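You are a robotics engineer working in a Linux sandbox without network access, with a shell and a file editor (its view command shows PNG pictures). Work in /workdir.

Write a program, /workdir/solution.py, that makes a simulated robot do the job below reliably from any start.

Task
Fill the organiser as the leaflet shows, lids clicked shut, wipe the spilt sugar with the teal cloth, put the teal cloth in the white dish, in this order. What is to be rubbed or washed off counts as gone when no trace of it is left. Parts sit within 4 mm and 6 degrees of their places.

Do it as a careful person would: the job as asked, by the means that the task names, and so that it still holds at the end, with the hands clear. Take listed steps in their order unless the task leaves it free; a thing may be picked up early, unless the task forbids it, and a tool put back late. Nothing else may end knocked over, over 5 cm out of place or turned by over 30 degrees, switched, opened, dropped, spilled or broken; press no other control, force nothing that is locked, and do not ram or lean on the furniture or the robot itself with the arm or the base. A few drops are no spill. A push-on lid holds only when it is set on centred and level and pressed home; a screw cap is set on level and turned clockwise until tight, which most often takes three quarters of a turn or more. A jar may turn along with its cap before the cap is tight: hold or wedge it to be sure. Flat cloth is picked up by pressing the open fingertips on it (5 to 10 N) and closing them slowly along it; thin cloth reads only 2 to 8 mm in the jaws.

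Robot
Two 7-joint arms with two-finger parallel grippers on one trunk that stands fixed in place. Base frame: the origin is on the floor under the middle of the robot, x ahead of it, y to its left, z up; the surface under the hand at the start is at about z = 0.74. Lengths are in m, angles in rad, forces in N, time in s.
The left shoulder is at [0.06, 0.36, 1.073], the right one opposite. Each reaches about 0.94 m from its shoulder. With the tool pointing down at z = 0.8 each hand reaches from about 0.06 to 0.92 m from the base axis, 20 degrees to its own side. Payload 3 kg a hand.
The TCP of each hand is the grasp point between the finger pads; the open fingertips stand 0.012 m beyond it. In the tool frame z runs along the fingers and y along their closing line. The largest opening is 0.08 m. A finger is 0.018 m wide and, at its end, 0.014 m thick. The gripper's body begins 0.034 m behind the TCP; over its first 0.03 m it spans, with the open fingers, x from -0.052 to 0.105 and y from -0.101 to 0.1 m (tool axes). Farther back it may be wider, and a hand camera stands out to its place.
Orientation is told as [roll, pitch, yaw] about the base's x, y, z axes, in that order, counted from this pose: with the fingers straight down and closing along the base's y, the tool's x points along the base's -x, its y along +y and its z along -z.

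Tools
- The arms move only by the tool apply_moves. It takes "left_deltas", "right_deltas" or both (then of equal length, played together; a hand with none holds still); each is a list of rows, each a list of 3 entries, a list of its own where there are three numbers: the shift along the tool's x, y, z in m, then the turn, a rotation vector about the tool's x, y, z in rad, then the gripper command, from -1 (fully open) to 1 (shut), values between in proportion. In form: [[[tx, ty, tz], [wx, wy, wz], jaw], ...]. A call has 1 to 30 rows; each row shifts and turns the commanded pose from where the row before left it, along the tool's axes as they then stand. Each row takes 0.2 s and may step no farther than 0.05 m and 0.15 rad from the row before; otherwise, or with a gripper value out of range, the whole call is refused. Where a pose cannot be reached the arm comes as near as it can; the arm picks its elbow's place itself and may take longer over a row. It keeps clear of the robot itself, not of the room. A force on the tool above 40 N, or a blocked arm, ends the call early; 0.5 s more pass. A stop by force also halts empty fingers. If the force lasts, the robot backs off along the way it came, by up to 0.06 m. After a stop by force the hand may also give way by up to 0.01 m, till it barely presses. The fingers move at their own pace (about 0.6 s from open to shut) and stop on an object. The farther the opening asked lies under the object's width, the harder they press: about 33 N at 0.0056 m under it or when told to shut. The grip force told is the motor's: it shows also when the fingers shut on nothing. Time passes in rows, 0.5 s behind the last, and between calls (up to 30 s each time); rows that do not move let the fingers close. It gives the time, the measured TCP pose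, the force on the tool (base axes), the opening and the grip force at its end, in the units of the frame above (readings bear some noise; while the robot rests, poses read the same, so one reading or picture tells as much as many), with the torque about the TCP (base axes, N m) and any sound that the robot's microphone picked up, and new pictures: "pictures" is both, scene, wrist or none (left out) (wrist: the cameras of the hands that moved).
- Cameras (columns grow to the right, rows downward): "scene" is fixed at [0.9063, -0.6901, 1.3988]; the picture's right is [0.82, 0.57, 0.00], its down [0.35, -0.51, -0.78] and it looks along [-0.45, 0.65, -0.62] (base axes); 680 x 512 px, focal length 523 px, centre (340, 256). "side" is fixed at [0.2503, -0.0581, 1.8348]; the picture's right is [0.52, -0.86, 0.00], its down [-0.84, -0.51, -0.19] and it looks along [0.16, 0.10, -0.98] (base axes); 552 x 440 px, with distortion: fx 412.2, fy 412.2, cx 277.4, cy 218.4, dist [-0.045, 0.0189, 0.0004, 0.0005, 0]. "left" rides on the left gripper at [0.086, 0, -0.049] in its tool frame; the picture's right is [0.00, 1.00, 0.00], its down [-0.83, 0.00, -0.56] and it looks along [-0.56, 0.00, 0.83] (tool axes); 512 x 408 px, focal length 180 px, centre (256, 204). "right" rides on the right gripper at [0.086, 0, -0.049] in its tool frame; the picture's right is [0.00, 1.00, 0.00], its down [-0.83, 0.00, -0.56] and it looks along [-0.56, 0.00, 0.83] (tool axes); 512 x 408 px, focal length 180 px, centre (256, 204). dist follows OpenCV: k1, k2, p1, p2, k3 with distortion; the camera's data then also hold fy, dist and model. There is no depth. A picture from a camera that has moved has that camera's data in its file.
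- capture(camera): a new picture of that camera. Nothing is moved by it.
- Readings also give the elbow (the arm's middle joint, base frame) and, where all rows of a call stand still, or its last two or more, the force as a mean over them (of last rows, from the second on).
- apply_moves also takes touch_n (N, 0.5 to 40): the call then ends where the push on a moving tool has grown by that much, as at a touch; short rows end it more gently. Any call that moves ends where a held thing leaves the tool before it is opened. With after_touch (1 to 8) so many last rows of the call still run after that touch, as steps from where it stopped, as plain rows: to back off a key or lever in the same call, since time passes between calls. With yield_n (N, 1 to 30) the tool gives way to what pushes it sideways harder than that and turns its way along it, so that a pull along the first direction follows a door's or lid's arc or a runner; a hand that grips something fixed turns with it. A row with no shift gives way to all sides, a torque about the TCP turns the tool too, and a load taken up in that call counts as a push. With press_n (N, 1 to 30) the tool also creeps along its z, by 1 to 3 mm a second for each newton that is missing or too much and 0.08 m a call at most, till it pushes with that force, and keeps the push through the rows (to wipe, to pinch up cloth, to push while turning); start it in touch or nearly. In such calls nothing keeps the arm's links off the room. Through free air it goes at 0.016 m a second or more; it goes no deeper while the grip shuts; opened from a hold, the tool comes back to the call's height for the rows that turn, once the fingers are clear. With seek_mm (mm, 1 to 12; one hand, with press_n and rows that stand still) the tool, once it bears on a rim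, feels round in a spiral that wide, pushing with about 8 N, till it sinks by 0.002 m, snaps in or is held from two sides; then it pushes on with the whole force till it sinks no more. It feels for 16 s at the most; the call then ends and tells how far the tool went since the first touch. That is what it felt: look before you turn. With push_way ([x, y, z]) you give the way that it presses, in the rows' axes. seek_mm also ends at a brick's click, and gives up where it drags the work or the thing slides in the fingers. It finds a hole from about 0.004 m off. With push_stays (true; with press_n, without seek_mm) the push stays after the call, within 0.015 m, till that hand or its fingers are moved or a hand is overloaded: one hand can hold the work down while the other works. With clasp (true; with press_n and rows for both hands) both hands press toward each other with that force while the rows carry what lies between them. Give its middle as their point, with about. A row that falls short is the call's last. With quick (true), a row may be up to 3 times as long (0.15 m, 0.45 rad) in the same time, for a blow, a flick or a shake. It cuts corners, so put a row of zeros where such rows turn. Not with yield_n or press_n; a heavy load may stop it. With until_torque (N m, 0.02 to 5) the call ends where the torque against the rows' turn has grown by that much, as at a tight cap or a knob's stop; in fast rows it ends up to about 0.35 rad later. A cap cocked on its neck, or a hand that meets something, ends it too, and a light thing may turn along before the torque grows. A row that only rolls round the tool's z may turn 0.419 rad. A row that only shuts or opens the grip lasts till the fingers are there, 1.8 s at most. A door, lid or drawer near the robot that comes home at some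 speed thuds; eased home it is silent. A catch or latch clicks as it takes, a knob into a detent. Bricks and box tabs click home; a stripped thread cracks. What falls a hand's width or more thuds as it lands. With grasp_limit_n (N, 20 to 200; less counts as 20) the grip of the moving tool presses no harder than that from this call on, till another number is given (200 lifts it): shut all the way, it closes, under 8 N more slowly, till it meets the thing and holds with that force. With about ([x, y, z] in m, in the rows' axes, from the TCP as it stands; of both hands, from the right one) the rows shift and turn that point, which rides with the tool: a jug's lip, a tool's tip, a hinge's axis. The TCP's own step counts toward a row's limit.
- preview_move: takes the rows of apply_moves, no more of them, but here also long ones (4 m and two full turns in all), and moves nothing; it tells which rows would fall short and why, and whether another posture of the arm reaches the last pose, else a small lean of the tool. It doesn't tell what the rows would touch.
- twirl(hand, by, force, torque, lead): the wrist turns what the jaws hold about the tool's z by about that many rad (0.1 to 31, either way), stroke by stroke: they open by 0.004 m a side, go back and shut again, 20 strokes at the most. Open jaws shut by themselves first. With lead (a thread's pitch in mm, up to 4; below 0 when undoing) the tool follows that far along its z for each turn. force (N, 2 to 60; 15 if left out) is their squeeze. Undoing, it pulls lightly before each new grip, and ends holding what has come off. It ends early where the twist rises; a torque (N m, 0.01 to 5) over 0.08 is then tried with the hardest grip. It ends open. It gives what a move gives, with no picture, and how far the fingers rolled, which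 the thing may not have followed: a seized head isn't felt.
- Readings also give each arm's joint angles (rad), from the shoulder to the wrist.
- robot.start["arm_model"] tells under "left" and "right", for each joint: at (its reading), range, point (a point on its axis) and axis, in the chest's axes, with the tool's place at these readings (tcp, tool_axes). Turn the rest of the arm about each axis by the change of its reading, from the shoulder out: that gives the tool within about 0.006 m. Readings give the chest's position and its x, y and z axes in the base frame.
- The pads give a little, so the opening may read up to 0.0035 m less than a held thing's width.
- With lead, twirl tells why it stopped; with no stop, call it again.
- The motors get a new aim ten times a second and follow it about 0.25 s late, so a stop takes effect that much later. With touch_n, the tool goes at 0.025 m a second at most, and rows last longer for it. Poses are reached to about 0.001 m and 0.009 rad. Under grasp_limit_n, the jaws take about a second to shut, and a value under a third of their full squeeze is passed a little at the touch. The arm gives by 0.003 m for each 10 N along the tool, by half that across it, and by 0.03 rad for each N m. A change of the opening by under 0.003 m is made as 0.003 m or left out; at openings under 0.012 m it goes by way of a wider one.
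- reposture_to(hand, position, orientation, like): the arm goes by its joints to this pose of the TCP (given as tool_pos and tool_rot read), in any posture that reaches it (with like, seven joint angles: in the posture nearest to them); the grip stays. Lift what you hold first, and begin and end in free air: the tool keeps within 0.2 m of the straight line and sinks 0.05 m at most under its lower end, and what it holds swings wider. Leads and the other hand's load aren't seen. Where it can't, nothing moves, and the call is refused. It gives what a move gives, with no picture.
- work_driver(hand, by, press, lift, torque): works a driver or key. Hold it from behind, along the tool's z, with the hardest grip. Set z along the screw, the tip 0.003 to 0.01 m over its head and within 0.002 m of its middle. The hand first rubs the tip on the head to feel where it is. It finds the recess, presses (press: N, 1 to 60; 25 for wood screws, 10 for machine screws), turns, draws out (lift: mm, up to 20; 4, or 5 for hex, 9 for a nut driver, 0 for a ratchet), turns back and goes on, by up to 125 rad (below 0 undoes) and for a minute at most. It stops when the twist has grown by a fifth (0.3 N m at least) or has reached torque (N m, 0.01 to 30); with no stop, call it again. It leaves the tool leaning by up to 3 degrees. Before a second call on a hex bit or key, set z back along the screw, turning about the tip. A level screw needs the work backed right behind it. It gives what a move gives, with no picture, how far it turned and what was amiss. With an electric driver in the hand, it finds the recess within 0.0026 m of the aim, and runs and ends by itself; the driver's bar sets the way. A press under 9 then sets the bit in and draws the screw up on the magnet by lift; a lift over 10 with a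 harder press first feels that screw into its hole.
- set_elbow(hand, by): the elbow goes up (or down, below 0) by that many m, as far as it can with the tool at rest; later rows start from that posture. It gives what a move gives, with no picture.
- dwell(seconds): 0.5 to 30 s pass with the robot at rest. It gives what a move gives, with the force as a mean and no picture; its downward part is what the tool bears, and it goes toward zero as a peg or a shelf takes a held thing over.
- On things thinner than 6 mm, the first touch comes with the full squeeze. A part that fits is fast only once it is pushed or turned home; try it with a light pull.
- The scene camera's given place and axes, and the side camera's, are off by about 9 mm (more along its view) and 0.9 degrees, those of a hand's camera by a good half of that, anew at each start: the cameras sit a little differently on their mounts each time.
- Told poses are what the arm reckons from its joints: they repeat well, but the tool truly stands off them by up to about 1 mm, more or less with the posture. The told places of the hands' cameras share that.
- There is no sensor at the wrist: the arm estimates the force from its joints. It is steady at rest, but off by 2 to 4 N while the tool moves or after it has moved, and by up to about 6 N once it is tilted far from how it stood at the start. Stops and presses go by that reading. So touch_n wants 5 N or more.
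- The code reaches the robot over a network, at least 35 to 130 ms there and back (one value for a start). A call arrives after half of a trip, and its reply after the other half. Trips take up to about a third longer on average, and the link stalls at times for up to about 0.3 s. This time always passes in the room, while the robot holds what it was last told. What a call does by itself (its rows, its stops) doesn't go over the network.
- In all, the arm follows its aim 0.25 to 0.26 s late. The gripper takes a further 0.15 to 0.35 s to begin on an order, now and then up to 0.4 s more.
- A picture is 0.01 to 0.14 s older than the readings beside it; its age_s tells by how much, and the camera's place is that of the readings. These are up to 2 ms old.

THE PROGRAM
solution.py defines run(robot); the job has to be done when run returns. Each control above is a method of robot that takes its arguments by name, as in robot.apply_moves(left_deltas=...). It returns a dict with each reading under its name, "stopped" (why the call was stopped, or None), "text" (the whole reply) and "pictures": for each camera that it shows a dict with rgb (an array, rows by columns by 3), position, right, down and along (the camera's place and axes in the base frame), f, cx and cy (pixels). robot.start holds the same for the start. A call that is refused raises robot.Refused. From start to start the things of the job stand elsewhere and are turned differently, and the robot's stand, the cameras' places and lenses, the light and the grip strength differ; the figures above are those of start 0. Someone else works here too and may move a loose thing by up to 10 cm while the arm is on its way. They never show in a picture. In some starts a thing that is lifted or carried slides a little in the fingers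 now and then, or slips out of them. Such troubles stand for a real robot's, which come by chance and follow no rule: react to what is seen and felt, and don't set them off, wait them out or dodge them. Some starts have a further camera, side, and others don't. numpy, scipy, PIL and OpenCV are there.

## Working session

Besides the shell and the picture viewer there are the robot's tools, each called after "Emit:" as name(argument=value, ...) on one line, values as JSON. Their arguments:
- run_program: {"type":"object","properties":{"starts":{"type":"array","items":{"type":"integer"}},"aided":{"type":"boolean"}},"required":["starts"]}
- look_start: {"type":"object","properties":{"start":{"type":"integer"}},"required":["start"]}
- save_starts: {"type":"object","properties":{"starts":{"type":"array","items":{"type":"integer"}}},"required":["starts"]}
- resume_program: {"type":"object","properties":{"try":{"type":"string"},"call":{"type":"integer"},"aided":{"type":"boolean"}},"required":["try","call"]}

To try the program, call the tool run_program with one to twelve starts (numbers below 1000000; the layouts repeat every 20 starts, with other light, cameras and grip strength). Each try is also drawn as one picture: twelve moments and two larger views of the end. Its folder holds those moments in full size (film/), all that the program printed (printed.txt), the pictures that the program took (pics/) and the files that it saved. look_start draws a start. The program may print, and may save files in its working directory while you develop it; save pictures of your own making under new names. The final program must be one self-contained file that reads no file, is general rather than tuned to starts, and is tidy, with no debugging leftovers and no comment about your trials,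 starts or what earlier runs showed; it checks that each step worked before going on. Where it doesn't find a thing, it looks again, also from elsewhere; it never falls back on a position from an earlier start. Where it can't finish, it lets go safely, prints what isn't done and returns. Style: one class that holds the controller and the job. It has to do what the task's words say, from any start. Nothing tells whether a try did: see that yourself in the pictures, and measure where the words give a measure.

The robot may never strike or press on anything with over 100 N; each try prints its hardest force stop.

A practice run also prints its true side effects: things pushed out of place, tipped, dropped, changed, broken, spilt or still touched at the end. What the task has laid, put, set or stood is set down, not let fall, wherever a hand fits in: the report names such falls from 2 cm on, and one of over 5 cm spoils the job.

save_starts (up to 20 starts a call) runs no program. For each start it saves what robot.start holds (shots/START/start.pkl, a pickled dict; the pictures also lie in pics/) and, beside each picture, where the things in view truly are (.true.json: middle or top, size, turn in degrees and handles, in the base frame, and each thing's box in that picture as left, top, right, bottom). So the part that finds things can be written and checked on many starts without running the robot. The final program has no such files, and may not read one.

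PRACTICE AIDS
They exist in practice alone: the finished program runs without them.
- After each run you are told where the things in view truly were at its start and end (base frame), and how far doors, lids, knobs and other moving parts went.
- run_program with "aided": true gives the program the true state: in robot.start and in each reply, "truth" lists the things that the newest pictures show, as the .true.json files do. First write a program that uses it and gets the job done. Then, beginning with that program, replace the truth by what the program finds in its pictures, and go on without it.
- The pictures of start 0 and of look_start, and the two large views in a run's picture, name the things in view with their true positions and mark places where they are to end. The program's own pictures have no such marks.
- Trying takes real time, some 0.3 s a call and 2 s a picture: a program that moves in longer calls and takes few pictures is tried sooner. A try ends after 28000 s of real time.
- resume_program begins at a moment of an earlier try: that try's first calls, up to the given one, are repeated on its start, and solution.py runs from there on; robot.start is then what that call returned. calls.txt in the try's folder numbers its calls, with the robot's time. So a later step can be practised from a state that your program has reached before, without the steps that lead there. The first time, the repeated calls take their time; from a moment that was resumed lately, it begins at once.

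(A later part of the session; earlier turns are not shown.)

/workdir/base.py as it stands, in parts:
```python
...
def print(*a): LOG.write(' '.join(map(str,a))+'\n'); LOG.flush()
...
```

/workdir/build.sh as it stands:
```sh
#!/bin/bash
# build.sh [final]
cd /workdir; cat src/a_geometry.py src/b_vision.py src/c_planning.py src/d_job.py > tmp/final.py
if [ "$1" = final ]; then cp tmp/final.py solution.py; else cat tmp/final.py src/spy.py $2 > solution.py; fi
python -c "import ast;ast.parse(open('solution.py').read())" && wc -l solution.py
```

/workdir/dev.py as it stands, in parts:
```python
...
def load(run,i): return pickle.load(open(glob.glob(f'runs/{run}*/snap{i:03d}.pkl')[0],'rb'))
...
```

```bash
cd /workdir && sed -n 330,640p src/d_job.py
```

```text
        """Take a part to its seat or, if that can't be done, to where it lies better."""
        if plan := (self.choose(seat_plans(self.scene, name))
                    or self.choose(relay_plans(self.scene, self.table, name))
                    or self.choose(relay_plans(self.scene, self.table, name, tipped=True))):
            if self.transfer(plan):
                return
            self.penalties[plan.key] += 1
        elif self.penalties[name] % 3 < 2 and (plan := self.choose(rough_plans(self.scene, name))):
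            self.penalties.update({name: 1, plan.key: 2})
            if self.approach(plan):
                self.grasp(plan)
        else:
            self.penalties[name] += 1
            self.drag(name)
        self.let_go()
        self.locate(name)

    def drag(self, name):
        """Draw a part that can't be taken where it lies a little way into the open."""
        if plan := self.choose(drag_plans(self.scene, self.table, name)):
            self.penalties[plan.key] += 3
            self.openings[self.hand] = 0
            if self.travel(raised(plan.pick, 0.04)):
                if self.lower(self.tool(), raised(plan.pick, -0.012), 0.024):
                    self.move(shifted(self.tool(), (plan.place - plan.pick)[:3, 3]), pace=0.005,
                              press_n=5)
                self.lift(0.1)

    def transfer(self, plan):
        """Take a part and set it down as planned; False if a step of that failed."""
        name = plan.name
        goal = plan.place @ inverse(plan.pick) @ self.scene[name]
        if not (self.approach(plan) and self.grasp(plan)):
            return False
        self.heard_click = False
        if plan.seat and (base := PARTS[name].base) != "tray":
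            goal = shifted(goal, (self.scene[base] - seat_of(self.scene, base))[:3, 3] * (1, 1, 0))
        return self.set_down(goal, PARTS[name].sink * plan.seat) and self.release(goal)

    def approach(self, plan):
        """Bring the open fingers round a part by sight; False if it isn't where it was."""
        name, views = plan.name, []
        in_part = inverse(self.scene[name]) @ plan.pick
        top = transform(self.scene[name], SHAPES[name].points)[:, 2].max()
        low = top + 0.026 - plan.pick[2, 3]
        self.openings[self.hand] = plan.hold.wide
        for go, height in ((self.travel, low + 0.08), (self.move, low)):
            if not go(raised(self.scene[name] @ in_part, height)):
                return False
            views.append(self.look())
            slack = resting_slack(name, self.scene[name], 0.003)
            score = refit(views[-1:], name, self.scene, slack, (7, 4, 3, 2))[0]
            if score < DEMANDS[min(3, self.searches[name])]:
                return False
            self.scene[name] = refit(views, name, self.scene, slack, (7, 4, 3, 2, 2))[1]
            if self.find_missing(views[-1:], name):
                return False
        return (self.reaches(plan.pick, plan.place)
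                and not self.lower(views[-1].tool, self.scene[name] @ in_part, 0))

    def grasp(self, plan):
        """Shut the fingers on a part and measure how it lies in them; False if it doesn't."""
        name = plan.name
        self.set_opening(0, grasp_limit_n=PARTS[name].squeeze)
        if abs(self.width() - plan.hold.width + 0.001) > min(0.005, 0.7 * plan.hold.width):
            self.set_opening(plan.hold.wide)
            return False
        view, look = self.look(), "squeezed pack" if name == "pack" else name
        scene = {look if other == name else other: pose for other, pose in self.scene.items()}
        slack = resting_slack(name, scene[look], 0.002)
        centred, moved = (refit([view], look, scene, np.multiply(slack, (along, 1, 1, 1, 1, 1)),
                                (7, 4, 3, 2, 2), pose_of(yaw=heading(view.tool))) for along in (0, 1))
        scene[look] = moved[1] if moved[0] > 1.3 * centred[0] else centred[1]
        seen = refit([view], look, scene, IN_HAND, (3, 2, 2), view.tool)[1]
        self.held = SimpleNamespace(name=name, shape=look, pose=inverse(view.tool) @ scene[look],
                                    seen=inverse(view.tool) @ seen, width=self.width(), hold=plan.hold)
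        return True

    def still_holding(self):
        """Whether the load is still in the hand; if not, the hand rises clear of it."""
        if "left the tool" in self.reading["text"]:
            self.note(self.robot.dwell(seconds=1.5))
        if self.held and self.width() < 0.4 * self.held.width:
            name, self.held = self.held.name, None
            self.scene[name] = pose_of((*self.tool()[:2, 3], TABLE))
            self.lift(max(0, TABLE + 0.24 - self.tool()[2, 3]))
        return self.held is not None

    def measure_hold(self, view, gain):
        """Follow a part that has slid in the fingers, or swung, if that fits better by the gain."""
        held = self.held
        scene = {name: pose for name, pose in self.scene.items() if name != held.name}

        def best(swings, slack, axes):
            trials = [raised(view.tool @ pose_of(pitch=swing) @ held.seen, -slide)
                      for slide in (0, 0.005, 0.011) for swing in swings]
            return max((refit([view], held.shape, {**scene, held.shape: pose}, slack,
                              (8, 5, 3, 2, 2), axes) for pose in trials), key=lambda entry: entry[0])

        kept = view.tool @ held.seen
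        fits = [(evidence([view], held.shape, {**scene, held.shape: kept}), kept),
                best([0], (0, 0, 0.003, 0, 0, 0), np.eye(4)), best([0, -0.1, 0.1], IN_HAND, view.tool)]
        (_, pose), _ = max(zip(fits, (1, 1.1, gain)), key=lambda entry: entry[0][0] / entry[1])
        held.pose = inverse(view.tool) @ pose @ inverse(held.seen) @ held.pose
        held.seen = inverse(view.tool) @ pose

    def set_down(self, goal, sink):
        """Lower the held part till it stands at a goal, sunk that deep; False if it doesn't."""
        held = self.held
        for gain in (1.35, 1.1, 1.1):
            there = self.travel(raised(goal @ inverse(held.pose), sink + 0.02))
            if not self.still_holding() or not there:
                return False
            view = self.look_at_tray() if sink else self.look()
            self.measure_hold(view, gain)
            place = goal @ inverse(held.pose)
            if np.linalg.norm((view.tool - place)[:2, 3]) > 0.006:
                continue
            self.lower(view.tool, raised(place, -0.005), sink + 0.009)
            if self.still_holding() and sink and self.tool()[2, 3] - place[2, 3] > 0.004:
                self.play(deltas([np.eye(4)] * 4, 1), press_n=10, seek_mm=4,
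                          push_way=(-self.tool()[2, :3]).tolist())
            if not self.still_holding():
                return False
            if not sink or self.tool()[2, 3] - place[2, 3] < 0.004:
                return True
            self.lift(sink + 0.02)
        return False

    def release(self, goal):
        """Open, make sure that the part has stayed behind, and rise; False if it isn't there."""
        held, start = self.held, self.tool()
        name, self.held = held.name, None
        self.set_opening(held.hold.narrow)
        for twist, push in SHAKES:
            self.move(raised(start, 0.008), pace=0.004)
            view = self.look_at_tray()
            slack = resting_slack(name, goal, 0.001)
            score, self.scene[name] = refit([view], name, {**self.scene, name: goal}, slack)
            higher = max(refit([view], name, {**self.scene, name: raised(goal, height)}, slack)[0]
                         for height in (0.008, 0.012, 0.017, 0.025, 0.033))
            if higher < score + 0.1:
                break
            self.move(raised(start, -push), pace=0.002, touch_n=35)
            self.move(self.tool() @ pose_of(yaw=twist), start)
        self.lift(0.05)
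        return higher < score + 0.1 and score > CONVINCING

    def let_go(self):
        """Stand whatever is held on a bare part of the table, and open the hand."""
        if self.still_holding():
            held, tool = self.held, self.tool()
            pose = tool @ held.pose
            pose = raised(pose, TABLE - transform(pose, SHAPES[held.shape].points)[:, 2].min())
            middle = transform(pose, SHAPES[held.shape].centre) * (1, 1, 0)
            terrain, body = terrain_of(self.scene, held.name), hand_points(FULL_OPENING)
            places = [shifted(pose, spot * (1, 1, 0) - middle) @ inverse(held.pose) for spot in free_spots(
                terrain, self.table, tool[:3, 3], tool[:3, 3], SHAPES[held.shape].radius, 12)]
            place = min(places, key=lambda place: pose_cost(terrain, self.hand, raised(place, 0.004), body),
                        default=pose @ inverse(held.pose))
            self.travel(raised(place, 0.03))
            if self.still_holding():
                self.lower(self.tool(), raised(place, -0.02), 0.04)
                self.scene[held.name], self.held = self.tool() @ held.pose, None
                self.set_opening(held.hold.wide)

    def press_home(self, name):
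        """Press a seated lid with the fingertips, harder each time; False if it doesn't click."""
        if not self.heard_click and (plan := self.choose(press_plans(self.scene, name))):
            self.penalties[plan.key] += 2
            self.openings[self.hand] = PARTS[name].press
            along = plan.pick[:3, 2]
            way = unit(-along[2] * along - (0, 0, 1))
            for force, pace in PRESSES if self.travel(raised(plan.pick, 0.02)) else ():
                self.move(raised(plan.pick, 0.003), pace=0.008)
                self.move(plan.pick, shifted(plan.pick, 0.02 * way), pace=pace, touch_n=force)
                if self.heard_click:
                    break
            self.lift(0.05)
        if not self.heard_click:
            self.locate(name)
        return self.heard_click

    def inspect_organiser(self):
        """Look at the filled organiser from three sides; gives a part that is amiss, or None."""
        views = self.look_round(self.scene["tray"][:3, 3])
        for name in ("cover", "flask", "soy", "vinegar", "cap"):
            slack = resting_slack(name, self.scene[name], 0.001)
            if refit(views, name, self.scene, slack)[0] < CONVINCING:
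                self.locate(name)
        return self.next_part()

    # ---- the cloth

    def take_cloth(self, goals):
        """Pinch up the cloth with a hand that can bring it to a goal; False if that failed."""
        self.locate("cloth")
        plan = (self.choose(cloth_plans(self.scene, goals))
                or self.choose(cloth_plans(self.scene, self.places_for_both_hands())))
        if plan is None:
            raise RuntimeError("the cloth can't be taken where it lies")
        self.penalties[plan.key] += 0.5
        self.openings[self.hand] = FULL_OPENING
        for height in (0.14, 0.07):
            if not (self.travel if height > 0.1 else self.move)(raised(plan.pick, height)):
                return False
            pose = find_cloth([self.look()], plan.pick[:3, 3], 0.3)
            if pose is None or np.linalg.norm((pose - self.scene["cloth"])[:2, 3]) > 0.025:
                return False
        press = {"press_n": 8} if self.lower(self.tool(), plan.pick, 0.016) else {}
        self.openings[self.hand] = 0
        closing = [*np.linspace(-1, 1, 13)[1:].tolist(), 1, 1, 1]
        self.play([[[0, 0, 0], [0, 0, 0], jaw] for jaw in closing], grasp_limit_n=200, **press)
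        self.lift(0.07)
        if self.width() < 0.003:
            return False
        self.held = SimpleNamespace(name="cloth", shape="gathered cloth", hold=plan.hold,
                                    pose=inverse(plan.hold.pose), width=0.005)
        return True

    def cloth_place(self, goals):
        """A tool pose at which the held cloth lies on one of the goals, or else None."""
        plans = [plan for plan in cloth_plans(self.scene, goals, held=True) if plan.hand == self.hand]
        for plan in plans:
            plan.cost += 2 * (plan.hold is not self.held.hold)
        plan = self.choose(plans)
        return plan and plan.place

    def wipe_up_sugar(self):
        middle = np.append(self.table.mean(axis=0), TABLE)
        searches = itertools.chain([self.look_round(middle)], map(self.overview, OVERVIEW_TURNS))
        spills = (largest_cluster(find_sugar(views, self.scene, self.table, middle, 1.0))
                  for views in searches)
        if (sugar := next((spill for spill in spills if len(spill) > 100), None)) is None:
            raise RuntimeError("the sugar was not found")
        frame = pose_of(sugar.mean(axis=0), yaw=heading(self.scene["tray"]))
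        for _ in range(ATTEMPTS):
            if not (self.held or self.take_cloth([frame])):
                continue
            if (place := self.cloth_place([frame])) is None:
                raise RuntimeError("the sugar is out of reach")
            corners = lanes(terrain_of(self.scene, "cloth"), sugar, frame)
            if not self.rub([shifted(place, corner - frame[:3, 3]) for corner in corners]):
                continue
            views = self.look_from([shifted(place @ pose_of((-0.06, side, 0)), (0, 0, 0.17))
                                    for side in (-0.05, 0.05)])
            others = {name: pose for name, pose in self.scene.items() if name != "cloth"}
            traces = find_sugar(views, others, self.table, frame[:3, 3], 0.26)
            self.still_holding()
            if len(traces) == 0:
                self.done.add("sugar")
                return
            sugar = traces
        raise RuntimeError("the sugar would not come off")

    def rub(self, poses):
        """Press the held cloth on the table and lead it through poses; False if cut short."""
        done = self.travel(raised(poses[0], 0.05)) and self.lower(self.tool(), poses[0], 0.016)
        if done and self.still_holding():
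            level = self.tool()[2, 3] - poses[0][2, 3]
            done = self.move(*(raised(pose, level) for pose in poses[1:]), pace=0.015, press_n=6)
        self.lift(0.08)
        return self.still_holding() and done

    def places_for_both_hands(self):
        return [pose_of(spot) for spot in free_spots(terrain_of(self.scene, "cloth"), self.table,
                                                     BETWEEN_HANDS, BETWEEN_HANDS, 0.08, 1)]

    def put_cloth_in_dish(self):
        for _ in range(ATTEMPTS):
            goals = [self.scene["dish"] @ pose_of(yaw=yaw) for yaw in np.arange(4) * np.pi / 4]
            if not (self.held or self.take_cloth(goals)):
                continue
            if (place := self.cloth_place(goals)) is None:
                if (place := self.cloth_place(self.places_for_both_hands())) is None:
                    break
                self.lay_cloth(place)
            elif self.dish_is_under(place) and self.lay_cloth(place):
                self.done.add("cloth")
                return
        raise RuntimeError("the cloth could not be laid in the dish")

    def dish_is_under(self, place):
        """Bring the cloth over a place and look whether the dish still stands there."""
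        if not self.travel(raised(place, 0.12)) or not self.still_holding():
            return False
        before = self.scene["dish"]
        if refit([self.look()], "dish", self.scene, resting_slack("dish", before, 0.002))[0] < CONVINCING:
            self.locate("dish")
        return np.linalg.norm((self.scene["dish"] - before)[:2, 3]) < 0.01

    def lay_cloth(self, place):
        """Lay the held cloth down and let it go; False if it isn't seen there afterwards."""
        if not self.travel(raised(place, 0.05)) or not self.still_holding():
            return False
        self.lower(self.tool(), raised(place, 0.002), 0.02)
        self.set_opening(0.04)
        self.scene["cloth"], self.held = pose_of((*place[:2, 3], TABLE)), None
        self.lift(0.14)
        pose = find_cloth([self.look()], place[:3, 3], 0.3)
        return pose is not None and np.linalg.norm((pose - place)[:2, 3]) < 0.03


def run(robot):
    Job(robot).run()
```

```bash
cd /workdir && sed -n 328,390p src/a_geometry.py; sed -n 1,45p src/c_planning.py
```

```text
def forearm_axis(hand, wrist, offset=0.0):
    """The direction from the wrist to an elbow that is kept high, raised by an angle."""
    inward = SHOULDERS[hand] - wrist
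    reach = np.linalg.norm(inward)
    cosine = (reach ** 2 + FOREARM ** 2 - UPPER_ARM ** 2) / (2 * reach * FOREARM)
    pitch = np.arcsin(inward[2] / reach) + np.arccos(min(1, cosine)) + offset
    return np.append(np.cos(pitch) * unit(inward[:2]), np.sin(pitch))


def forearm_points(hand, pose):
    """Points on the wrist and the lower forearm."""
    wrist = wrist_centre(hand, pose)
    centres = wrist + np.outer((0, 0.07, 0.14), forearm_axis(hand, wrist))
    return (centres[:, None] + WRIST_POINTS).reshape(-1, 3)


def wrist_turn(hand, pose):
    """The tool's yaw, and how far it lies from the middle of the last joint's range."""
    offset = pose[:3, 3] - SHOULDERS[hand]
    middle = np.arctan2(offset[1], offset[0]) - HANDS[hand] * np.pi / 4
    turn = wrapped(heading(pose @ FINGERS_DOWN) - middle)
    return middle + turn, turn


def strain(hand, pose):
    """Cost of the arm's posture at a pose: 0 when easy, infinite when out of reach."""
    wrist = wrist_centre(hand, pose)
    reach = np.linalg.norm(wrist - SHOULDERS[hand])
    turn = abs(wrist_turn(hand, pose)[1])
    if reach > 0.712 or reach < 0.22 or turn > 2.75:
        return np.inf
    bend = -pose[:3, 2] @ forearm_axis(hand, wrist, 0.21 + np.pi / 2)  # the wrist flips near 0
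    across = -HANDS[hand] * pose[1, 3]
    return (max(0, reach - 0.67) * 30 + max(0, 0.29 - reach) * 20 + max(0, turn - 2.2) * 2
            + max(0, 0.35 - bend) * 4 + max(0, across - 0.2) * 25 + 0.05 * turn)


def waypoints(hand, start, end, pace, turn_pace=0.14):
    """Poses from start to end on a straight line, turning the way the wrist can."""
    def coordinates(pose):
        roll, tilt, _ = Rotation.from_matrix((pose @ FINGERS_DOWN)[:3, :3]).as_euler("xyz")
        return np.array([*pose[:3, 3], wrist_turn(hand, pose)[0], tilt, roll])

    first, change = coordinates(start), coordinates(end) - coordinates(start)
    if abs(wrapped(change[3])) < 0.3:
        change[3] = wrapped(change[3])
    count = int(np.ceil(max(np.linalg.norm(change[:3]) / pace,
                            np.linalg.norm(change[3:]) / turn_pace, 1e-6)))
    return [tool_pose(step[:3], *step[3:])
            for step in first + np.outer(np.arange(1, count + 1) / count, change)]


def deltas(poses, jaw):
    """The rows of a move that leads through the poses."""
    steps = [inverse(before) @ after for before, after in zip(poses, poses[1:])]
    return [[step[:3, 3].tolist(), Rotation.from_matrix(step[:3, :3]).as_rotvec().tolist(), jaw]
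            for step in steps]



# ------------------------------------------------------------------------- planning

CELL = 0.002
GAP_COSTS = {0.004: 4.0, 0.006: 2.0, 0.010: 0.8, 0.016: 0.25, 0.024: 0.0}
ABOVE_PARTS = TABLE + 0.125
BETWEEN_HANDS = np.array([0.48, 0, TABLE])
REGRASP_COST = 6.0


def cells_of(points):
    """Row and column of the terrain's cells under some points."""
    cells = ((points[..., :2] + (0, 1)) / CELL).astype(int)
    return np.clip(cells[..., 0], 0, 699), np.clip(cells[..., 1], 0, 999)


def heights_of(scene, *without):
    """A map of the heights of the scene's things."""
    heights = np.full((700, 1000), TABLE, np.float32)
    for name in scene.keys() - without:
        points = transform(scene[name], SHAPES[name].points)
        np.maximum.at(heights, cells_of(points), points[:, 2])
    return cv2.morphologyEx(heights, cv2.MORPH_CLOSE, np.ones((5, 5)))


def floor_of(scene):
    """A map of the heights of the bare tray, with its pockets, and of the table."""
    heights = heights_of({"tray": scene["tray"]})
    for pocket in POCKETS:
        rows, columns = cells_of(transform(scene["tray"], pocket))
        paint(heights, np.column_stack([columns, rows]), TABLE + POCKET_FLOOR, 0)
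    return cv2.erode(heights, np.ones((5, 5)))


def terrain_of(scene, *without):
    """Maps of the scene's heights, with the things widened by each of the gaps in turn."""
    heights = heights_of(scene, *without)
    discs = [cv2.getStructuringElement(cv2.MORPH_ELLIPSE, (2 * round(gap / CELL) + 1,) * 2)
             for gap in GAP_COSTS]
    return np.dstack([cv2.dilate(heights, disc) for disc in discs])


def headroom(terrain, hand, pose, body):
    """How far a body that rides on the tool stays over the terrain, for each of the gaps."""
```

```bash
cd /workdir && cat an2.py an3.py | head -150; python an3.py 033 | grep -A25 -E "start5[89]" | head -120
```

```text
# compact story of a run: an2.py RUN [part] [max lines]
import sys,glob,re
d=glob.glob(f'runs/{sys.argv[1]}')[0]; want=sys.argv[2] if len(sys.argv)>2 else ''; n=int(sys.argv[3]) if len(sys.argv)>3 else 40
part=''; call=''; pic=''; out=[]
for l in open(d+'/log.txt'):
    s=l.strip()
    if m:=re.match(r'#(\d+)',s): call=m[1]
    if m:=re.search(r'pic (\d+)',s): pic=m[1]
    if s.startswith(('> bring_on','> press_home')): part=s.split()[-1]
    if s.startswith('> wipe'): part='cloth'
    if want not in('','-') and part!=want: continue
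    s=re.sub(r' cpu [\d.]+','',s)
    if s.startswith('found'): f=s; continue
    if s.startswith('< recognise') and 'cloth' not in s and part: s=f+' '+s.split(' ',3)[3]
    elif s.startswith('< choose'): s=s.split(' ',3)[3]
    elif s.startswith('#') and any(k in s for k in('seek_mm','left the tool','out of reach','passed its limit','blocked','thud','force')): s=re.sub(r'.*? t [\d.]+ ','',s)
    elif 'HOLD CHANGED' in s and max(abs(float(x)) for x in re.findall(r'CHANGED\[(.*?)\]',s)[0].split())>1.5: pass
    elif not(s.startswith(('INJECT','MOVED','END','sugar','Traceback')) or 'FAIL' in s and 'look_closely' not in s or s.startswith('< find_missing')): continue
    if part or want=='': out.append(f'{call}/{pic} {s[:170]}')
print('\n'.join(out[:n])); print(len(out),'lines')
# an3.py RUNPAT... : only the notable events of a batch
import sys,glob,re
for pat in sys.argv[1:]:
  for d in sorted(glob.glob(f'runs/{pat}*')):
    out=[]; part=''; call=pic=''; f=''; last=''
    for l in open(d+'/log.txt'):
        s=re.sub(r' cpu [\d.]+','',l.strip())
        if m:=re.match(r'#(\d+)',s): call=m[1]
        if m:=re.search(r'pic (\d+)',s): pic=m[1]
        if s.startswith(('> bring_on','> press_home')): part=s.split()[-1]
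        if s.startswith('> wipe'): part='cloth'
        t=None
        if s.startswith('found'): f=s
        elif s.startswith('< recognise') and 'cloth' not in s:
            e=re.search(r'err\[(.*?)\]',s); bad='FAIL' in s or e and max(abs(float(x)) for x in e[1].split())>(4 if part else 9) and 'leaflet' not in s and 'tray' not in s
            ti=re.search(r'tilt (\d+)/(\d+)',s); bad=bad or ti and abs(int(ti[1])-int(ti[2]))>8
            if bad: t=f[:16]+' '+s.split(' ',3)[3]
            elif ti and int(ti[1])>5 and part: t='%s t%s'%(s.split()[2],ti[1])
        elif s.startswith('< choose') and (m:=re.search('RELAY|DRAG|ROUGH',s)): t=m[0]
        elif s.startswith('#') and (m:=re.search('seek_mm|left the tool|out of reach|passed its limit|blocked|force on',s)): t=m[0].upper()
        elif 'HOLD CHANGED' in s and max(abs(float(x)) for x in re.findall(r'CHANGED\[(.*?)\]',s)[0].split())>2.5: t='slid'+re.findall(r'CHANGED(\[.*?\])',s)[0]
        elif s.startswith('INJECT') and 'plan' not in s: t='INJ '+s.split()[2]
        elif 'FAIL' in s and not re.search('look_closely|recognise',s) and not(last.startswith(('INJ','LEFT')) and 'set_down' in s): t=s[2:].split()[0]+'!'
        elif s.startswith('< find_missing'): t='missing'
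        elif s.startswith('sugar') and not(s.startswith('sugar 0') or int(s.split()[1])>2000): t=s[:12]
        elif s.startswith('Traceback') or 'Error' in s: t=s
        elif s.startswith('END') and not s.startswith('END []'): t=s
        if t: out.append(('' if out and lastpart==part else f'\n   {part}: ')+f'{t}@{call}/{pic}'); lastpart=part; last=t
    print('==',d[5:],open(d+'/printed.txt').read().strip()[:80].replace('\n',' '),' '.join(out[:60]))
== 033_start58  
   holder: INJ harsh@59/20 
   pack: INJ moving@107/36 pack t90@116/40 pack t90@124/44 ROUGH@126/44 pack t90@150/51 RELAY@150/51 
   cap: INJ moving@301/89 found cap 0.29 n FAIL err[-38.7 80.2 0.0] tilt 0/180@310/93 cap t180@327/101 cap t180@336/105 ROUGH@338/105 cap t180@359/112 RELAY@359/112 approach!@363/113 cap t180@372/117 RELAY@374/117 OUT OF REACH@378/117 approach!@378/117 OUT OF REACH@379/117 OUT OF REACH@381/118 OUT OF REACH@383/119 OUT OF REACH@385/120 OUT OF REACH@387/121 OUT OF REACH@388/121 OUT OF REACH@389/121 cap t179@398/125 cap t180@407/129 RELAY@407/129 release!@424/134 cap t90@433/138 release!@452/143 
   cloth: lay_cloth!@524/163
== 033_start59  
   flask: INJ moving@116/35 
   soy: INJ moving@158/47 
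   pot: OUT OF REACH@218/64 OUT OF REACH@220/64 INJ moving@221/64 OUT OF REACH@222/64 set_down!@222/64 OUT OF REACH@223/64 OUT OF REACH@224/64
== 033_start60  
   cover: INJ moving@92/30 cover t7@101/34 
   vinegar: INJ moving@174/52 vinegar t90@183/56 vinegar t90@191/60 
   cap: INJ moving@251/73
== 033_start61  
   cover: INJ harsh@93/30 cover t175@102/34 cover t175@110/38 RELAY@110/38 
   soy: INJ moving@193/56 
   pot: INJ moving@254/73 pot t90@263/77
== 033_start62  
   pack: INJ moving@78/25 slid[-3.2 -0.7 1.6]@99/33 
   flask: INJ moving@145/42 
   soy: INJ moving@188/54 soy t28@197/58 
   vinegar: LEFT THE TOOL@225/66 LEFT THE TOOL@246/73 vinegar t90@256/77 vinegar t90@264/81 slid[-3.2 -0.3 1.6]@278/85
== 033_start63  
   pack: LEFT THE TOOL@75/25 INJ harsh@80/25 
   vinegar: INJ moving@189/52 LEFT THE TOOL@211/60 
   cap: INJ moving@256/72 cap t90@265/76 cap t90@273/80 ROUGH@273/80 cap t90@296/87 release!@316/92
```

```bash
cd /workdir && cat src/spy.py src/inject.py mkinj.sh; ls runs | tail -20; ls runs/033_start58 | head
```

```text
# ======================= development only =======================
import pickle, sys, time, traceback, zlib
LOG=open(globals().get('LOGNAME','log.txt'),'w'); DEPTH=[0]; TRUTH={}; JOB=[None]
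def log(*a): LOG.write(' '*DEPTH[0]+' '.join(map(str,a))+'\n'); LOG.flush()
NAMES={'tissue holder':'holder','tissue pack':'pack','tissue cover':'cover','peach flask':'flask','soy sauce cruet':'soy','vinegar cruet':'vinegar','toothpick pot':'pot','toothpick cap':'cap','teal cloth':'cloth','white dish':'dish','leaflet':'leaflet','spilt sugar':'sugar'}
def f3(x,k=1000): return '['+' '.join('%.1f'%(v*k) for v in np.ravel(x))+']'
def terr(name,P):
    t=TRUTH.get(name.replace('squeezed ',''))
    if name=='tray' and 'sugar' in TRUTH: return 'err'+f3(P[:2,3]-TRUTH['sugar']['centre'][:2]-(0.175,0.025))+f3(heading(P),57.3)
    if not t or P is None: return ''
    s='err'+f3(transform(P,SHAPES[name].centre)-t['centre'])
    if SHAPES[name].turn and 'yaw' in t: s+=f3(wrapped(heading(P)-np.radians(t['yaw']+90*(name=='leaflet')),SHAPES[name].turn),57.3)
    tilt=np.degrees(np.arccos(np.clip(P[2,2],-1,1)))
    if name!='leaflet' and (tilt>1 or (t.get('tilt') or 0)>1): s+=' tilt %.0f/%s'%(tilt,t.get('tilt'))
    return s
class Spy:
    def __init__(s,robot):
        s.r=robot; s.Refused=robot.Refused; s.n=0; s.pics=0; s.rec=open('rec.pkl','wb') if not globals().get('REPLAY') else None; s.start=robot.start; s.note('start',{},robot.start)
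    def note(s,name,k,r):
        if s.rec:
            d={a:b for a,b in r.items() if a!='arm_model'}
            d['pictures']={c:{**p,'rgb':cv2.imencode('.png',p['rgb'])[1]} for c,p in (r.get('pictures') or {}).items() if name!='start'}
            pickle.dump((name,k,d),s.rec); s.rec.flush()
        held=JOB[0] and JOB[0].held and JOB[0].held.name
        for t in r.get('truth') or []:
            if 'centre' not in t or t['name'] not in NAMES: continue
            n=NAMES[t['name']]; old=TRUTH.get(n); TRUTH[n]=t
            if old and n!=held and np.linalg.norm(np.subtract(old['centre'],t['centre']))>0.004: log('MOVED',n,old['centre'],t['centre'],t.get('tilt'))
    def __getattr__(s,name):
        def call(**k):
            s.n+=1; r=getattr(s.r,name)(**k); s.note(name,k,r); h=JOB[0].hand
            opt={a:(b if not isinstance(b,list) else len(b)) for a,b in k.items()}
            if name=='capture': log('#%d pic %d'%(s.n,s.pics),h); s.pics+=1
            elif name=='preview_move':
                if 'fall short' in r['text']: log('#%d preview'%s.n,r['text'][:170].replace('\n',' '))
            else:
                ex=[x[:200] for x in r['text'].split('\n') if not x.startswith(('left_','right_','clock','chest','left joints','right joints','stops so far')) and 'changed by as much' not in x]
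                log('#%d'%s.n,name if name!='apply_moves' else '',*['%s=%s'%(a.replace('_deltas',''),b) for a,b in opt.items()],'t',r['clock'],f3(r[h+'_tool_pos']),f3(r[h+'_tool_rot'],57.3),'F',f3(r[h+'_wrist_force'],1),'w',r[h+'_grip_width'],'q3 %.2f'%r[h+'_joint angles'][2],'STOP' if r['stopped'] else '',ex or '')
            return r
        return call
def show(x):
    if isinstance(x,SimpleNamespace) and hasattr(x,'pick'):
        g=lambda T:'%.0f/%.0f'%(np.degrees(wrist_turn(x.hand,T)[0]),np.degrees(Rotation.from_matrix((T@FINGERS_DOWN)[:3,:3]).as_euler('xyz')[1]))
        return 'plan(%s %s c%.1f %s>%s %s)'%(x.key,'seat' if getattr(x,'seat',0) else 'DRAG' if x.key[1]=='drag' else 'ROUGH' if x.key[1]=='rough' else 'RELAY' if x.key[0] in PARTS and x.key[2]!='press' else '',x.cost,g(x.pick),g(x.place),f3(x.place[:3,3]))
    if isinstance(x,(str,bool,np.bool_,float,int)) or x is None: return str(x)
    if isinstance(x,list): return str(x) if all(isinstance(v,str) for v in x) else 'list%d'%len(x)
    return '.'
def trace(name):
    f=getattr(Job,name)
    def g(self,*a,**k):
        JOB[0]=self; quiet=name in('recognise','find_missing','measure_hold','reaches','choose','seated')
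        if not quiet: log('>',name,*map(show,a))
        DEPTH[0]+=1; t=time.process_time(); before=self.held and self.held.pose
        try: r=f(self,*a,**k)
        finally: DEPTH[0]-=1
        ex=''
        if name=='recognise' and a[0] in self.scene: ex=terr(a[0],self.scene[a[0]])
        if name=='calibrate' and r: C=self.corrections[a[0]]; ex=f3(C[:3,3])+f3(Rotation.from_matrix(C[:3,:3]).as_rotvec(),57.3)+terr('tray',self.scene['tray'])
        if name=='measure_hold': ex=terr(self.held.name,a[0].tool@self.held.pose)+(' HOLD CHANGED'+f3(transform(self.held.pose,SHAPES[self.held.name].centre)-transform(before,SHAPES[self.held.name].centre)) if not np.allclose(before,self.held.pose) else '')
        if name=='bring_on' and a[0] in TRUTH: ex='RESULT '+terr(a[0],seat_of(self.scene,a[0]))
        if not(name=='find_missing' and not r): log('<',name,show(a[0]) if a and quiet else '','FAIL' if r is False or r is np.False_ else show(r),ex,'cpu %.1f'%(time.process_time()-t))
        return r
    setattr(Job,name,g)
for _n in ('survey calibrate recognise locate look_closely find_missing choose bring_on drag approach grasp measure_hold set_down release press_home inspect_organiser take_cloth wipe_up_sugar rub put_cloth_in_dish dish_is_under lay_cloth let_go').split(): trace(_n)
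_refit=refit
def refit(views,name,scene,*a,**k):
    r=_refit(views,name,scene,*a,**k); who=sys._getframe(1).f_code.co_name
    if who in('approach','grasp','release','inspect_organiser','dish_is_under') or who=="find_missing" and r[0]<0.4 or who=='<genexpr>' and sys._getframe(2).f_code.co_name=='release' and r[0]>0.6 or globals().get('VERBOSE'):
        log('fit',who,name,'ev %.2f'%r[0],'moved',f3((r[1]-scene[name])[:3,3]),terr(name,r[1]))
    return r
def _finder(f):
    def g(views,name,*a):
        r=sorted(f(views,name,*a),key=lambda e:-e[0]); c=lambda P:transform(P,SHAPES[name].centre)
        other=[e[0] for e in r if np.linalg.norm(c(e[1])-c(r[0][1]))>0.015]
        if r: log('found',name,'%.2f'%r[0][0],'next %.2f'%max(other,default=0),f3(c(r[0][1])))
        return r
    return g
find_standing=_finder(find_standing); find_fallen=_finder(find_fallen)
_sugar=find_sugar
def find_sugar(*a):
    r=_sugar(*a); log('sugar',len(r),f3(r.min(0)[:2])+f3(r.max(0)[:2]) if len(r) else '',TRUTH.get('sugar',{}).get('centre')); return r
def run(robot):
    job=Job(Spy(robot)); JOB[0]=job
    try: job.run()
    except Exception: log(traceback.format_exc()); raise
    import resource; log('END',sorted(STEPS.keys()-job.done),'cpu %.0f'%time.process_time(),'rss',resource.getrusage(0).ru_maxrss//1024)
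# ---- development only: the program itself opens its hand on the way, to practise recovery
_travel=Job.travel; PLAN={}
def travel(self,end):
    if not PLAN:
        g=PLAN['g']=np.random.default_rng(SEED+zlib.crc32(self.robot.start['pictures']['left']['rgb'][:4].tobytes()))
        PLAN['drops']=list(g.choice(CHOICE,NDROP,replace=False)); log('INJECT plan',*PLAN['drops'])
    g=PLAN['g']
    if self.held and self.held.name in PLAN['drops'] and np.linalg.norm((end-self.tool())[:2,3])>0.06:
        name=self.held.name; PLAN['drops'].remove(name)
        load=transform(self.held.pose,SHAPES[self.held.shape].points[::3])
        way=route(terrain_of(self.scene,name),self.table,self.hand,self.tool(),end,np.vstack([hand_points(self.width()),load]),TABLE)
        path=self.path(self.tool(),way,0.04); k=int(g.integers(len(path)//3,len(path)-2))
        if g.random()<HARSH and name!='cloth':
            self.play(deltas(path[:k+1],self.jaw())); T=self.tool(); tilt=g.uniform(0.6,1.0)*g.choice([-1,1])
            opts=[raised(T,0.05)@pose_of(pitch=s*tilt) for s in (1,-1)]
            T2=min(opts,key=lambda P:strain(self.hand,P)+3*(P[2,2]>-0.4)); self.move(raised(T,0.05),T2); self.set_opening(FULL_OPENING); how='harsh'
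        else:
            self.play(deltas(path[:k+1],self.jaw())[-26:] if k<=26 else deltas(path[:k+1],self.jaw())) if k>26 else None
            self.play((deltas(path[:k+1],self.jaw()) if k<=26 else [])[:-1]+deltas(path[k-1:k+2],-1)); self.openings[self.hand]=FULL_OPENING; how='moving'
        self.note(self.robot.dwell(seconds=1.0)); self.lift(0.09); self.set_opening(0)
        log('INJECT',name,how,'at',f3(self.tool()[:3,3])); return False
    return _travel(self,end)
Job.travel=travel
#!/bin/bash
# mkinj.sh SEED NDROP HARSH [names...]
s=$1; n=$2; h=$3; shift 3; c=${*:-holder pack cover flask soy vinegar pot cap cloth}
(echo "SEED,NDROP,HARSH,CHOICE=$s,$n,$h,'$c'.split()"; cat /workdir/src/inject.py) > /workdir/tmp/inj.py; /workdir/build.sh dev tmp/inj.py
031_start44
031_start45
031_start46
031_start47
032_start48
032_start49
032_start50
032_start51
032_start52
032_start53
032_start54
032_start55
033_start56
033_start57
033_start58
033_start59
033_start60
033_start61
033_start62
033_start63
calls.txt
film
film.png
log.txt
pics
printed.txt
rec.pkl
solution.py
```

```bash
cd /workdir; awk '/^ *#36[0-9] /,/^ *#392 /' runs/033_start58/log.txt | cut -c1-330 | head -70
```

```text
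  #362  right=12 t 818.1 [378.1 -178.5 869.7] [0.2 54.2 120.4] F [-4.6 0.2 2.7] w 0.0592 q3 1.10  
  #363 pic 113 right
  fit approach cap ev 0.27 moved [0.1 0.6 0.0] err[-0.7 0.8 0.0] tilt 180/180
 < approach  FAIL  cpu 0.2
 > let_go
 < let_go  None  cpu 0.0
 > locate cap
  > look_closely cap 0.52
   #364  right=24 t 823.8 [339.0 -580.8 1099.9] [0.0 0.1 -0.2] F [1.4 2.8 2.4] w 0.0592 q3 0.10  
   #365  right=25 t 829.4 [320.1 -107.5 1007.7] [0.2 2.8 -50.9] F [-0.4 2.0 1.8] w 0.0592 q3 1.08  
   #366 pic 114 right
   #367  right=13 t 832.8 [412.3 -180.2 991.7] [0.0 31.8 0.7] F [-0.6 -0.1 0.1] w 0.0592 q3 1.34  
   #368 pic 115 right
   #369  right=12 t 836.0 [315.2 -248.3 1007.4] [0.1 3.0 46.6] F [0.9 2.8 0.4] w 0.0592 q3 0.68  
   #370 pic 116 right
   #371  right=13 t 839.4 [410.5 -269.4 1007.3] [-0.3 3.2 109.5] F [-1.0 1.5 -0.2] w 0.0592 q3 0.49  
   #372 pic 117 right
    found cap 0.82 next 0.00 [379.2 -181.0 752.0]
   < recognise cap True err[-0.8 -0.0 0.0] tilt 180/180 cpu 4.8
  < look_closely  True  cpu 5.7
 < locate  None  cpu 5.7
< bring_on  None RESULT err[149.5 78.2 50.5] tilt 0/180 cpu 29.5
> bring_on cap
 < choose [] None  cpu 0.0
 < choose [] None  cpu 0.0
  #373  right=19 t 868.4 [340.4 -580.4 1099.1] [0.4 0.2 -0.1] F [0.2 1.4 0.1] w 0.0592 q3 0.28  
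  #374 preview left hand would fall short: row 4 (row 4: the arm would meet the other arm; short by 0.031 m and 0.105 rad; another posture of the arm reaches the last pose)
 < choose list1095 plan(('cap', 'left', 21) RELAY c10.5 -136/54>-150/-27 [367.2 -115.8 763.7])  cpu 0.1
 > approach plan(('cap', 'left', 21) RELAY c10.5 -136/54>-150/-27 [367.2 -115.8 763.7])
  #377  left=30 t 875.8 [372.4 -88.1 906.1] [0.3 47.2 -118.9] F [0.6 -2.0 -0.3] w 0.0588 q3 0.37  
  #378  left=7 t 877.1 [377.1 -173.8 899.1] [-0.1 53.3 -134.3] F [0.8 -1.7 0.6] w 0.0588 q3 0.35  ['left hand out of reach, approached as far as the arm can: row 4 (row 4: the arm would meet the other arm; short by 0.01 m and 0.035 rad)']
 < approach  FAIL  cpu 0.1
 > let_go
 < let_go  None  cpu 0.0
 > locate cap
  #379  left=26 t 877.9 [377.0 -173.4 899.2] [0.0 53.3 -134.2] F [0.8 -1.9 0.4] w 0.0588 q3 0.35  ['left hand out of reach, approached as far as the arm can: row 1 (row 1: the arm would meet the other arm; short by 0.008 m and 0.0 rad)']
  #380 pic 118 left
  #381  left=28 t 878.9 [377.0 -173.4 899.2] [0.0 53.3 -134.2] F [1.1 -1.9 0.4] w 0.0588 q3 0.35  ['left hand out of reach, approached as far as the arm can: row 1 (row 1: the arm would meet the other arm; short by 0.007 m and 0.0 rad)']
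  #382 pic 119 left
  #383  left=24 t 879.8 [377.0 -173.4 899.2] [0.0 53.3 -134.2] F [0.8 -2.1 0.4] w 0.0588 q3 0.35  ['left hand out of reach, approached as far as the arm can: row 1 (row 1: the arm would meet the other arm; short by 0.012 m and 0.0 rad)']
  #384 pic 120 left
  #385  left=23 t 880.8 [377.0 -173.4 899.2] [0.0 53.3 -134.2] F [1.1 -1.7 0.3] w 0.0588 q3 0.35  ['left hand out of reach, approached as far as the arm can: row 1 (row 1: the arm would meet the other arm; short by 0.009 m and 0.0 rad)']
  #386 pic 121 left
  #387  left=30 t 881.8 [377.0 -173.4 899.2] [0.0 53.3 -134.2] F [1.0 -1.9 0.4] w 0.0588 q3 0.35  ['left hand out of reach, approached as far as the arm can: row 1 (row 1: the arm would meet the other arm; short by 0.006 m and 0.0 rad)']
  #388  left=7 t 882.7 [394.3 -188.9 910.3] [5.1 51.4 -127.3] F [1.3 -1.0 0.5] w 0.0588 q3 0.34  ['left hand out of reach, approached as far as the arm can: row 2 (row 2: the arm would meet the other arm; short by 0.023 m and 0.07 rad)']
  #389  left=11 t 884.9 [394.4 -188.6 938.8] [5.2 51.3 -127.3] F [1.3 -1.2 -0.3] w 0.0588 q3 1.18  ['left hand out of reach, approached as far as the arm can: row 2 (row 2: the arm would meet the other arm; short by 0.009 m and 0.0 rad)']
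  #390 reposture_to hand=left position=3 orientation=3 like=7 t 888.4 [339.5 579.7 1099.6] [-0.1 -0.2 0.0] F [0.7 -0.5 -1.3] w 0.0588 q3 -0.02  
  #391  right=18 t 892.6 [466.9 -299.6 1062.3] [-0.1 31.2 0.0] F [2.5 0.4 2.4] w 0.0592 q3 0.98  
  #392 pic 122 right
```

```bash
cd /workdir && awk '/^ *#205 /,/^ *#236 /' runs/033_start59/log.txt | cut -c1-330 | head -60
```

```text
  #205  right=4 t 384.4 [529.9 -25.2 833.2] [0.2 -0.1 90.0] F [-0.3 0.8 -0.8] w 0.0414 q3 0.59  
  #206 pic 61 right
  fit release vinegar ev 0.81 moved [0.2 -0.1 0.0] err[0.4 -0.4 0.0]
  #207  right=4 t 386.0 [529.0 -25.4 883.3] [0.2 -0.1 90.0] F [-1.0 -0.6 -0.2] w 0.0414 q3 0.66  
 < release  True  cpu 0.2
< bring_on  None RESULT err[0.2 -0.3 0.0] cpu 1.7
> bring_on pot
 < choose list420 plan(('pot', 'right', 4) seat c3.1 140/-18>-50/-18 [529.5 -102.5 789.2])  cpu 0.0
 > approach plan(('pot', 'right', 4) seat c3.1 140/-18>-50/-18 [529.5 -102.5 789.2])
  #210  right=20 t 391.3 [381.5 -364.5 907.1] [0.1 -17.9 139.8] F [0.6 1.3 0.1] w 0.0584 q3 0.60  
  #211 pic 62 right
  fit approach pot ev 1.00 moved [-0.4 0.2 0.0] err[0.3 -0.3 0.5]
  fit approach pot ev 1.00 moved [-0.4 0.2 0.0] err[0.3 -0.3 0.5]
  #212  right=4 t 392.8 [381.5 -365.4 826.9] [0.2 -18.1 140.3] F [-1.6 -0.6 0.7] w 0.0584 q3 0.62  
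  #213 pic 63 right
  fit approach pot ev 1.10 moved [0.0 -0.1 0.0] err[0.3 -0.4 0.5]
  fit approach pot ev 1.10 moved [0.0 -0.1 0.0] err[0.3 -0.4 0.5]
  #215  touch_n=7 right=10 t 396.3 [382.0 -364.8 783.4] [0.1 -18.0 139.8] F [-0.3 -0.5 0.8] w 0.0584 q3 0.58  
 < approach  True  cpu 0.4
 > grasp plan(('pot', 'right', 4) seat c3.1 140/-18>-50/-18 [529.5 -102.5 789.2])
  #216  grasp_limit_n=40 right=1 t 398.2 [382.0 -364.8 783.4] [0.1 -18.0 139.8] F [-0.3 -0.6 0.9] w 0.0328 q3 0.58  
  #217 pic 64 right
  fit grasp pot ev 1.07 moved [0.1 -0.2 0.5] err[0.2 -0.9 -0.0] tilt 2/0
 < grasp  True  cpu 0.1
 > set_down . 0.011999999999999999
  #218  right=25 t 404.9 [511.6 -134.8 851.3] [0.8 -18.0 -27.8] F [-1.4 2.2 -0.3] w 0.0798 q3 -0.22  ['right hand out of reach, approached as far as the arm can: row 24 (row 24: joint 5, 6 at its end (1 is at the shoulder); short by 0.019 m and 0.052 rad)']
  #219 dwell seconds=1.0 t 406.5 [511.6 -134.8 851.3] [0.8 -18.0 -27.8] F [-1.5 2.1 -0.2] w 0.0798 q3 -0.22  
  #220  right=6 t 407.2 [510.7 -135.6 858.9] [0.8 -18.5 -27.8] F [-1.8 0.5 0.3] w 0.0798 q3 -0.23  ['right hand out of reach, approached as far as the arm can: row 1 (row 1: joint 5, 6 at its end (1 is at the shoulder); short by 0.01 m and 0.017 rad)']
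  #221  right=1 t 409.0 [510.7 -135.6 859.0] [0.9 -18.5 -27.6] F [-0.2 0.1 0.9] w 0.0 q3 -0.23  
  INJECT pot moving at [510.7 -135.6 859.0]
  #222  right=8 t 409.8 [509.6 -137.1 867.0] [1.5 -18.6 -27.7] F [-1.4 0.5 0.3] w 0.0 q3 -0.23  ['right hand out of reach, approached as far as the arm can: row 1 (row 1: joint 5, 6 at its end (1 is at the shoulder); short by 0.01 m and 0.0 rad)']
 < set_down  FAIL  cpu 0.1
 > let_go
 < let_go  None  cpu 0.0
 > locate pot
  > look_closely pot 0.52
   #223  right=27 t 410.6 [509.0 -138.2 876.0] [2.0 -18.7 -27.4] F [-1.6 0.0 1.1] w 0.0 q3 -0.22  ['right hand out of reach, approached as far as the arm can: row 1 (row 1: joint 5, 6 at its end (1 is at the shoulder); short by 0.022 m and 0.017 rad)']
   #224  right=13 t 411.4 [508.2 -138.4 884.3] [2.4 -19.2 -27.6] F [-1.1 -0.4 0.9] w 0.0 q3 -0.23  ['right hand out of reach, approached as far as the arm can: row 1 (row 1: joint 5, 6 at its end (1 is at the shoulder); short by 0.011 m and 0.017 rad)']
   #225 reposture_to hand=right position=3 orientation=3 like=7 t 416.3 [339.4 -580.3 1100.1] [0.1 -0.2 0.0] F [-0.5 0.0 -0.6] w 0.0 q3 -0.02  
   #226  right=27 t 422.3 [455.2 -59.4 1005.3] [-0.2 2.8 -53.6] F [-0.6 0.0 0.2] w 0.0 q3 1.32  
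   #227 pic 65 right
   #228  right=13 t 425.6 [544.0 -138.0 991.9] [0.1 31.7 -2.2] F [-0.7 -1.5 1.1] w 0.0 q3 1.08  
   #229 pic 66 right
   #230  right=12 t 428.8 [442.5 -199.3 1007.4] [-0.1 2.9 43.7] F [0.3 1.2 0.2] w 0.0 q3 2.08  
   #231 pic 67 right
   #232  right=13 t 432.1 [537.6 -225.3 1007.0] [0.3 2.8 106.6] F [-2.5 1.1 -0.2] w 0.0 q3 1.72  
   #233 pic 68 right
    found pot 1.15 next 0.00 [521.6 -128.8 788.5]
   < recognise pot True err[0.6 0.2 -0.5] cpu 8.2
  < look_closely  True  cpu 8.9
 < locate  None  cpu 8.9
< bring_on  None RESULT err[9.2 25.7 -12.5] cpu 10.1
> bring_on pot
  #234  right=22 t 446.1 [339.8 -580.6 1098.3] [0.1 -0.1 -0.1] F [-0.7 -0.3 0.7] w 0.0 q3 2.24  
  #235 reposture_to hand=right position=3 orientation=3 like=7 t 452.5 [339.5 -580.1 1100.2] [-0.2 0.0 0.1] F [-0.6 -1.3 0.6] w 0.0 q3 -0.02  
 < choose list420 plan(('pot', 'left', 9) seat c1.0 -140/27>-140/27 [529.0 -104.3 789.8])  cpu 0.1
 > approach plan(('pot', 'left', 9) seat c1.0 -140/27>-140/27 [529.0 -104.3 789.8])
  #238  left=30 t 459.6 [502.7 -61.3 948.0] [0.0 24.5 -126.1] F [0.6 0.3 -1.0] w 0.0578 q3 0.03  
  #239  left=6 t 461.4 [519.9 -129.6 925.4] [0.1 27.1 -139.5] F [1.2 0.4 -1.3] w 0.0578 q3 0.05  
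  #240 pic 69 left
```

```bash
cd /workdir && grep -c "out of reach" runs/02[3-9]_*/log.txt runs/03*/log.txt | grep -v ":0" ; grep -h "preview" runs/03*/log.txt | sed -E 's/.*\(row [0-9]+: ([^;]*);.*/\1/' | sort | uniq -c | sort -rn | head; python - <<'E'
import pickle
f=open('runs/033_start59/rec.pkl','rb'); i=0
while True:
    try: name,k,d=pickle.load(f)
    except EOFError: break
    if 205<=i<=226 and 'right_joint angles' in d: print(i,name,d['right_joint angles'],d['right_elbow'])
    if i==0: print([ (j['range']) for j in d.get('arm_model',{}).get('right',{}).get('joints',[])] )
    i+=1
E
python - <<'E'
import pickle
s=pickle.load(open('/workdir/shots/0/start.pkl','rb'))
print(s['arm_model']['right'])
E
```

```text
runs/023_start13/log.txt:1
runs/023_start19/log.txt:1
runs/023_start5/log.txt:6
runs/023_start9/log.txt:1
runs/024_start10/log.txt:1
runs/024_start14/log.txt:3
runs/030_start0/log.txt:1
runs/033_start58/log.txt:8
runs/033_start59/log.txt:5
      7 the arm is stretched
      1 the arm would meet the other arm
[]
205 apply_moves [0.021, 0.553, 0.588, 2.094, -0.506, 0.639, -0.613] [0.283, -0.3091, 1.306]
207 apply_moves [-0.035, 0.445, 0.663, 2.108, -0.41, 0.717, -0.674] [0.2561, -0.3158, 1.3299]
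210 apply_moves [-0.658, -0.283, 0.602, 2.772, 0.424, 0.918, -2.848] [0.0699, -0.3088, 1.3952]
212 apply_moves [-0.686, 0.031, 0.616, 2.791, 0.286, 0.604, -2.777] [0.15, -0.3722, 1.387]
215 apply_moves [-0.7, 0.229, 0.581, 2.775, 0.106, 0.443, -2.658] [0.195, -0.415, 1.365]
216 apply_moves [-0.7, 0.229, 0.581, 2.775, 0.106, 0.443, -2.658] [0.195, -0.415, 1.365]
218 apply_moves [0.81, 0.583, -0.223, 1.866, 2.857, -0.569, -1.798] [0.24, -0.198, 1.2928]
219 dwell [0.81, 0.583, -0.223, 1.866, 2.857, -0.569, -1.798] [0.24, -0.198, 1.2928]
220 apply_moves [0.82, 0.565, -0.23, 1.876, 2.845, -0.578, -1.787] [0.2358, -0.1997, 1.2968]
221 apply_moves [0.817, 0.562, -0.227, 1.88, 2.84, -0.574, -1.787] [0.2349, -0.1999, 1.2982]
222 apply_moves [0.815, 0.538, -0.225, 1.894, 2.836, -0.574, -1.785] [0.232, -0.2049, 1.303]
223 apply_moves [0.808, 0.511, -0.218, 1.908, 2.831, -0.576, -1.794] [0.228, -0.2103, 1.309]
224 apply_moves [0.819, 0.487, -0.225, 1.922, 2.817, -0.576, -1.78] [0.2229, -0.2129, 1.3151]
225 reposture_to [-0.648, -0.628, -0.019, 2.59, -0.007, 1.178, -0.66] [-0.0359, -0.289, 1.3769]
226 apply_moves [-0.717, -0.281, 1.321, 2.316, 0.4, 0.942, 1.285] [0.061, -0.255, 1.3821]
{'at': [0.28414, -0.17994, 0.09704, 2.50106, 0.02356, 0.82065, 0.36338], 'range': [[-2.86234, 2.86234], [-1.72788, 1.72788], [-2.86234, 2.86234], [0.10472, 3.03687], [-2.86234, 2.86234], [-0.57596, 3.12414], [-3.64774, 2.07694]], 'point': [[0.06, -0.36, 0.0], [0.06, -0.36, 0.0], [0.0057, -0.3758, 0.3109], [0.081, -0.3455, 0.3256], [0.3953, -0.2239, 0.1239], [0.3953, -0.2239, 0.1239], [0.4775, -0.1927, 0.0168]], 'axis': [[0.0, 0.0, 1.0], [-0.2803, 0.9599, 0.0], [-0.1718, -0.0502, 0.9839], [-0.3705, 0.9287, -0.0173], [0.6833, 0.2599, -0.6824], [-0.3556, 0.9346, -0.0002], [-0.0007, -0.0004, -1.0]], 'slides':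 [False, False, False, False, False, False, False], 'tcp': [0.4774, -0.1927, -0.0832], 'tool_axes': [[-1.0, -0.0003, 0.0007], [-0.0003, 1.0, -0.0005], [-0.0007, -0.0004, -1.0]]}
```

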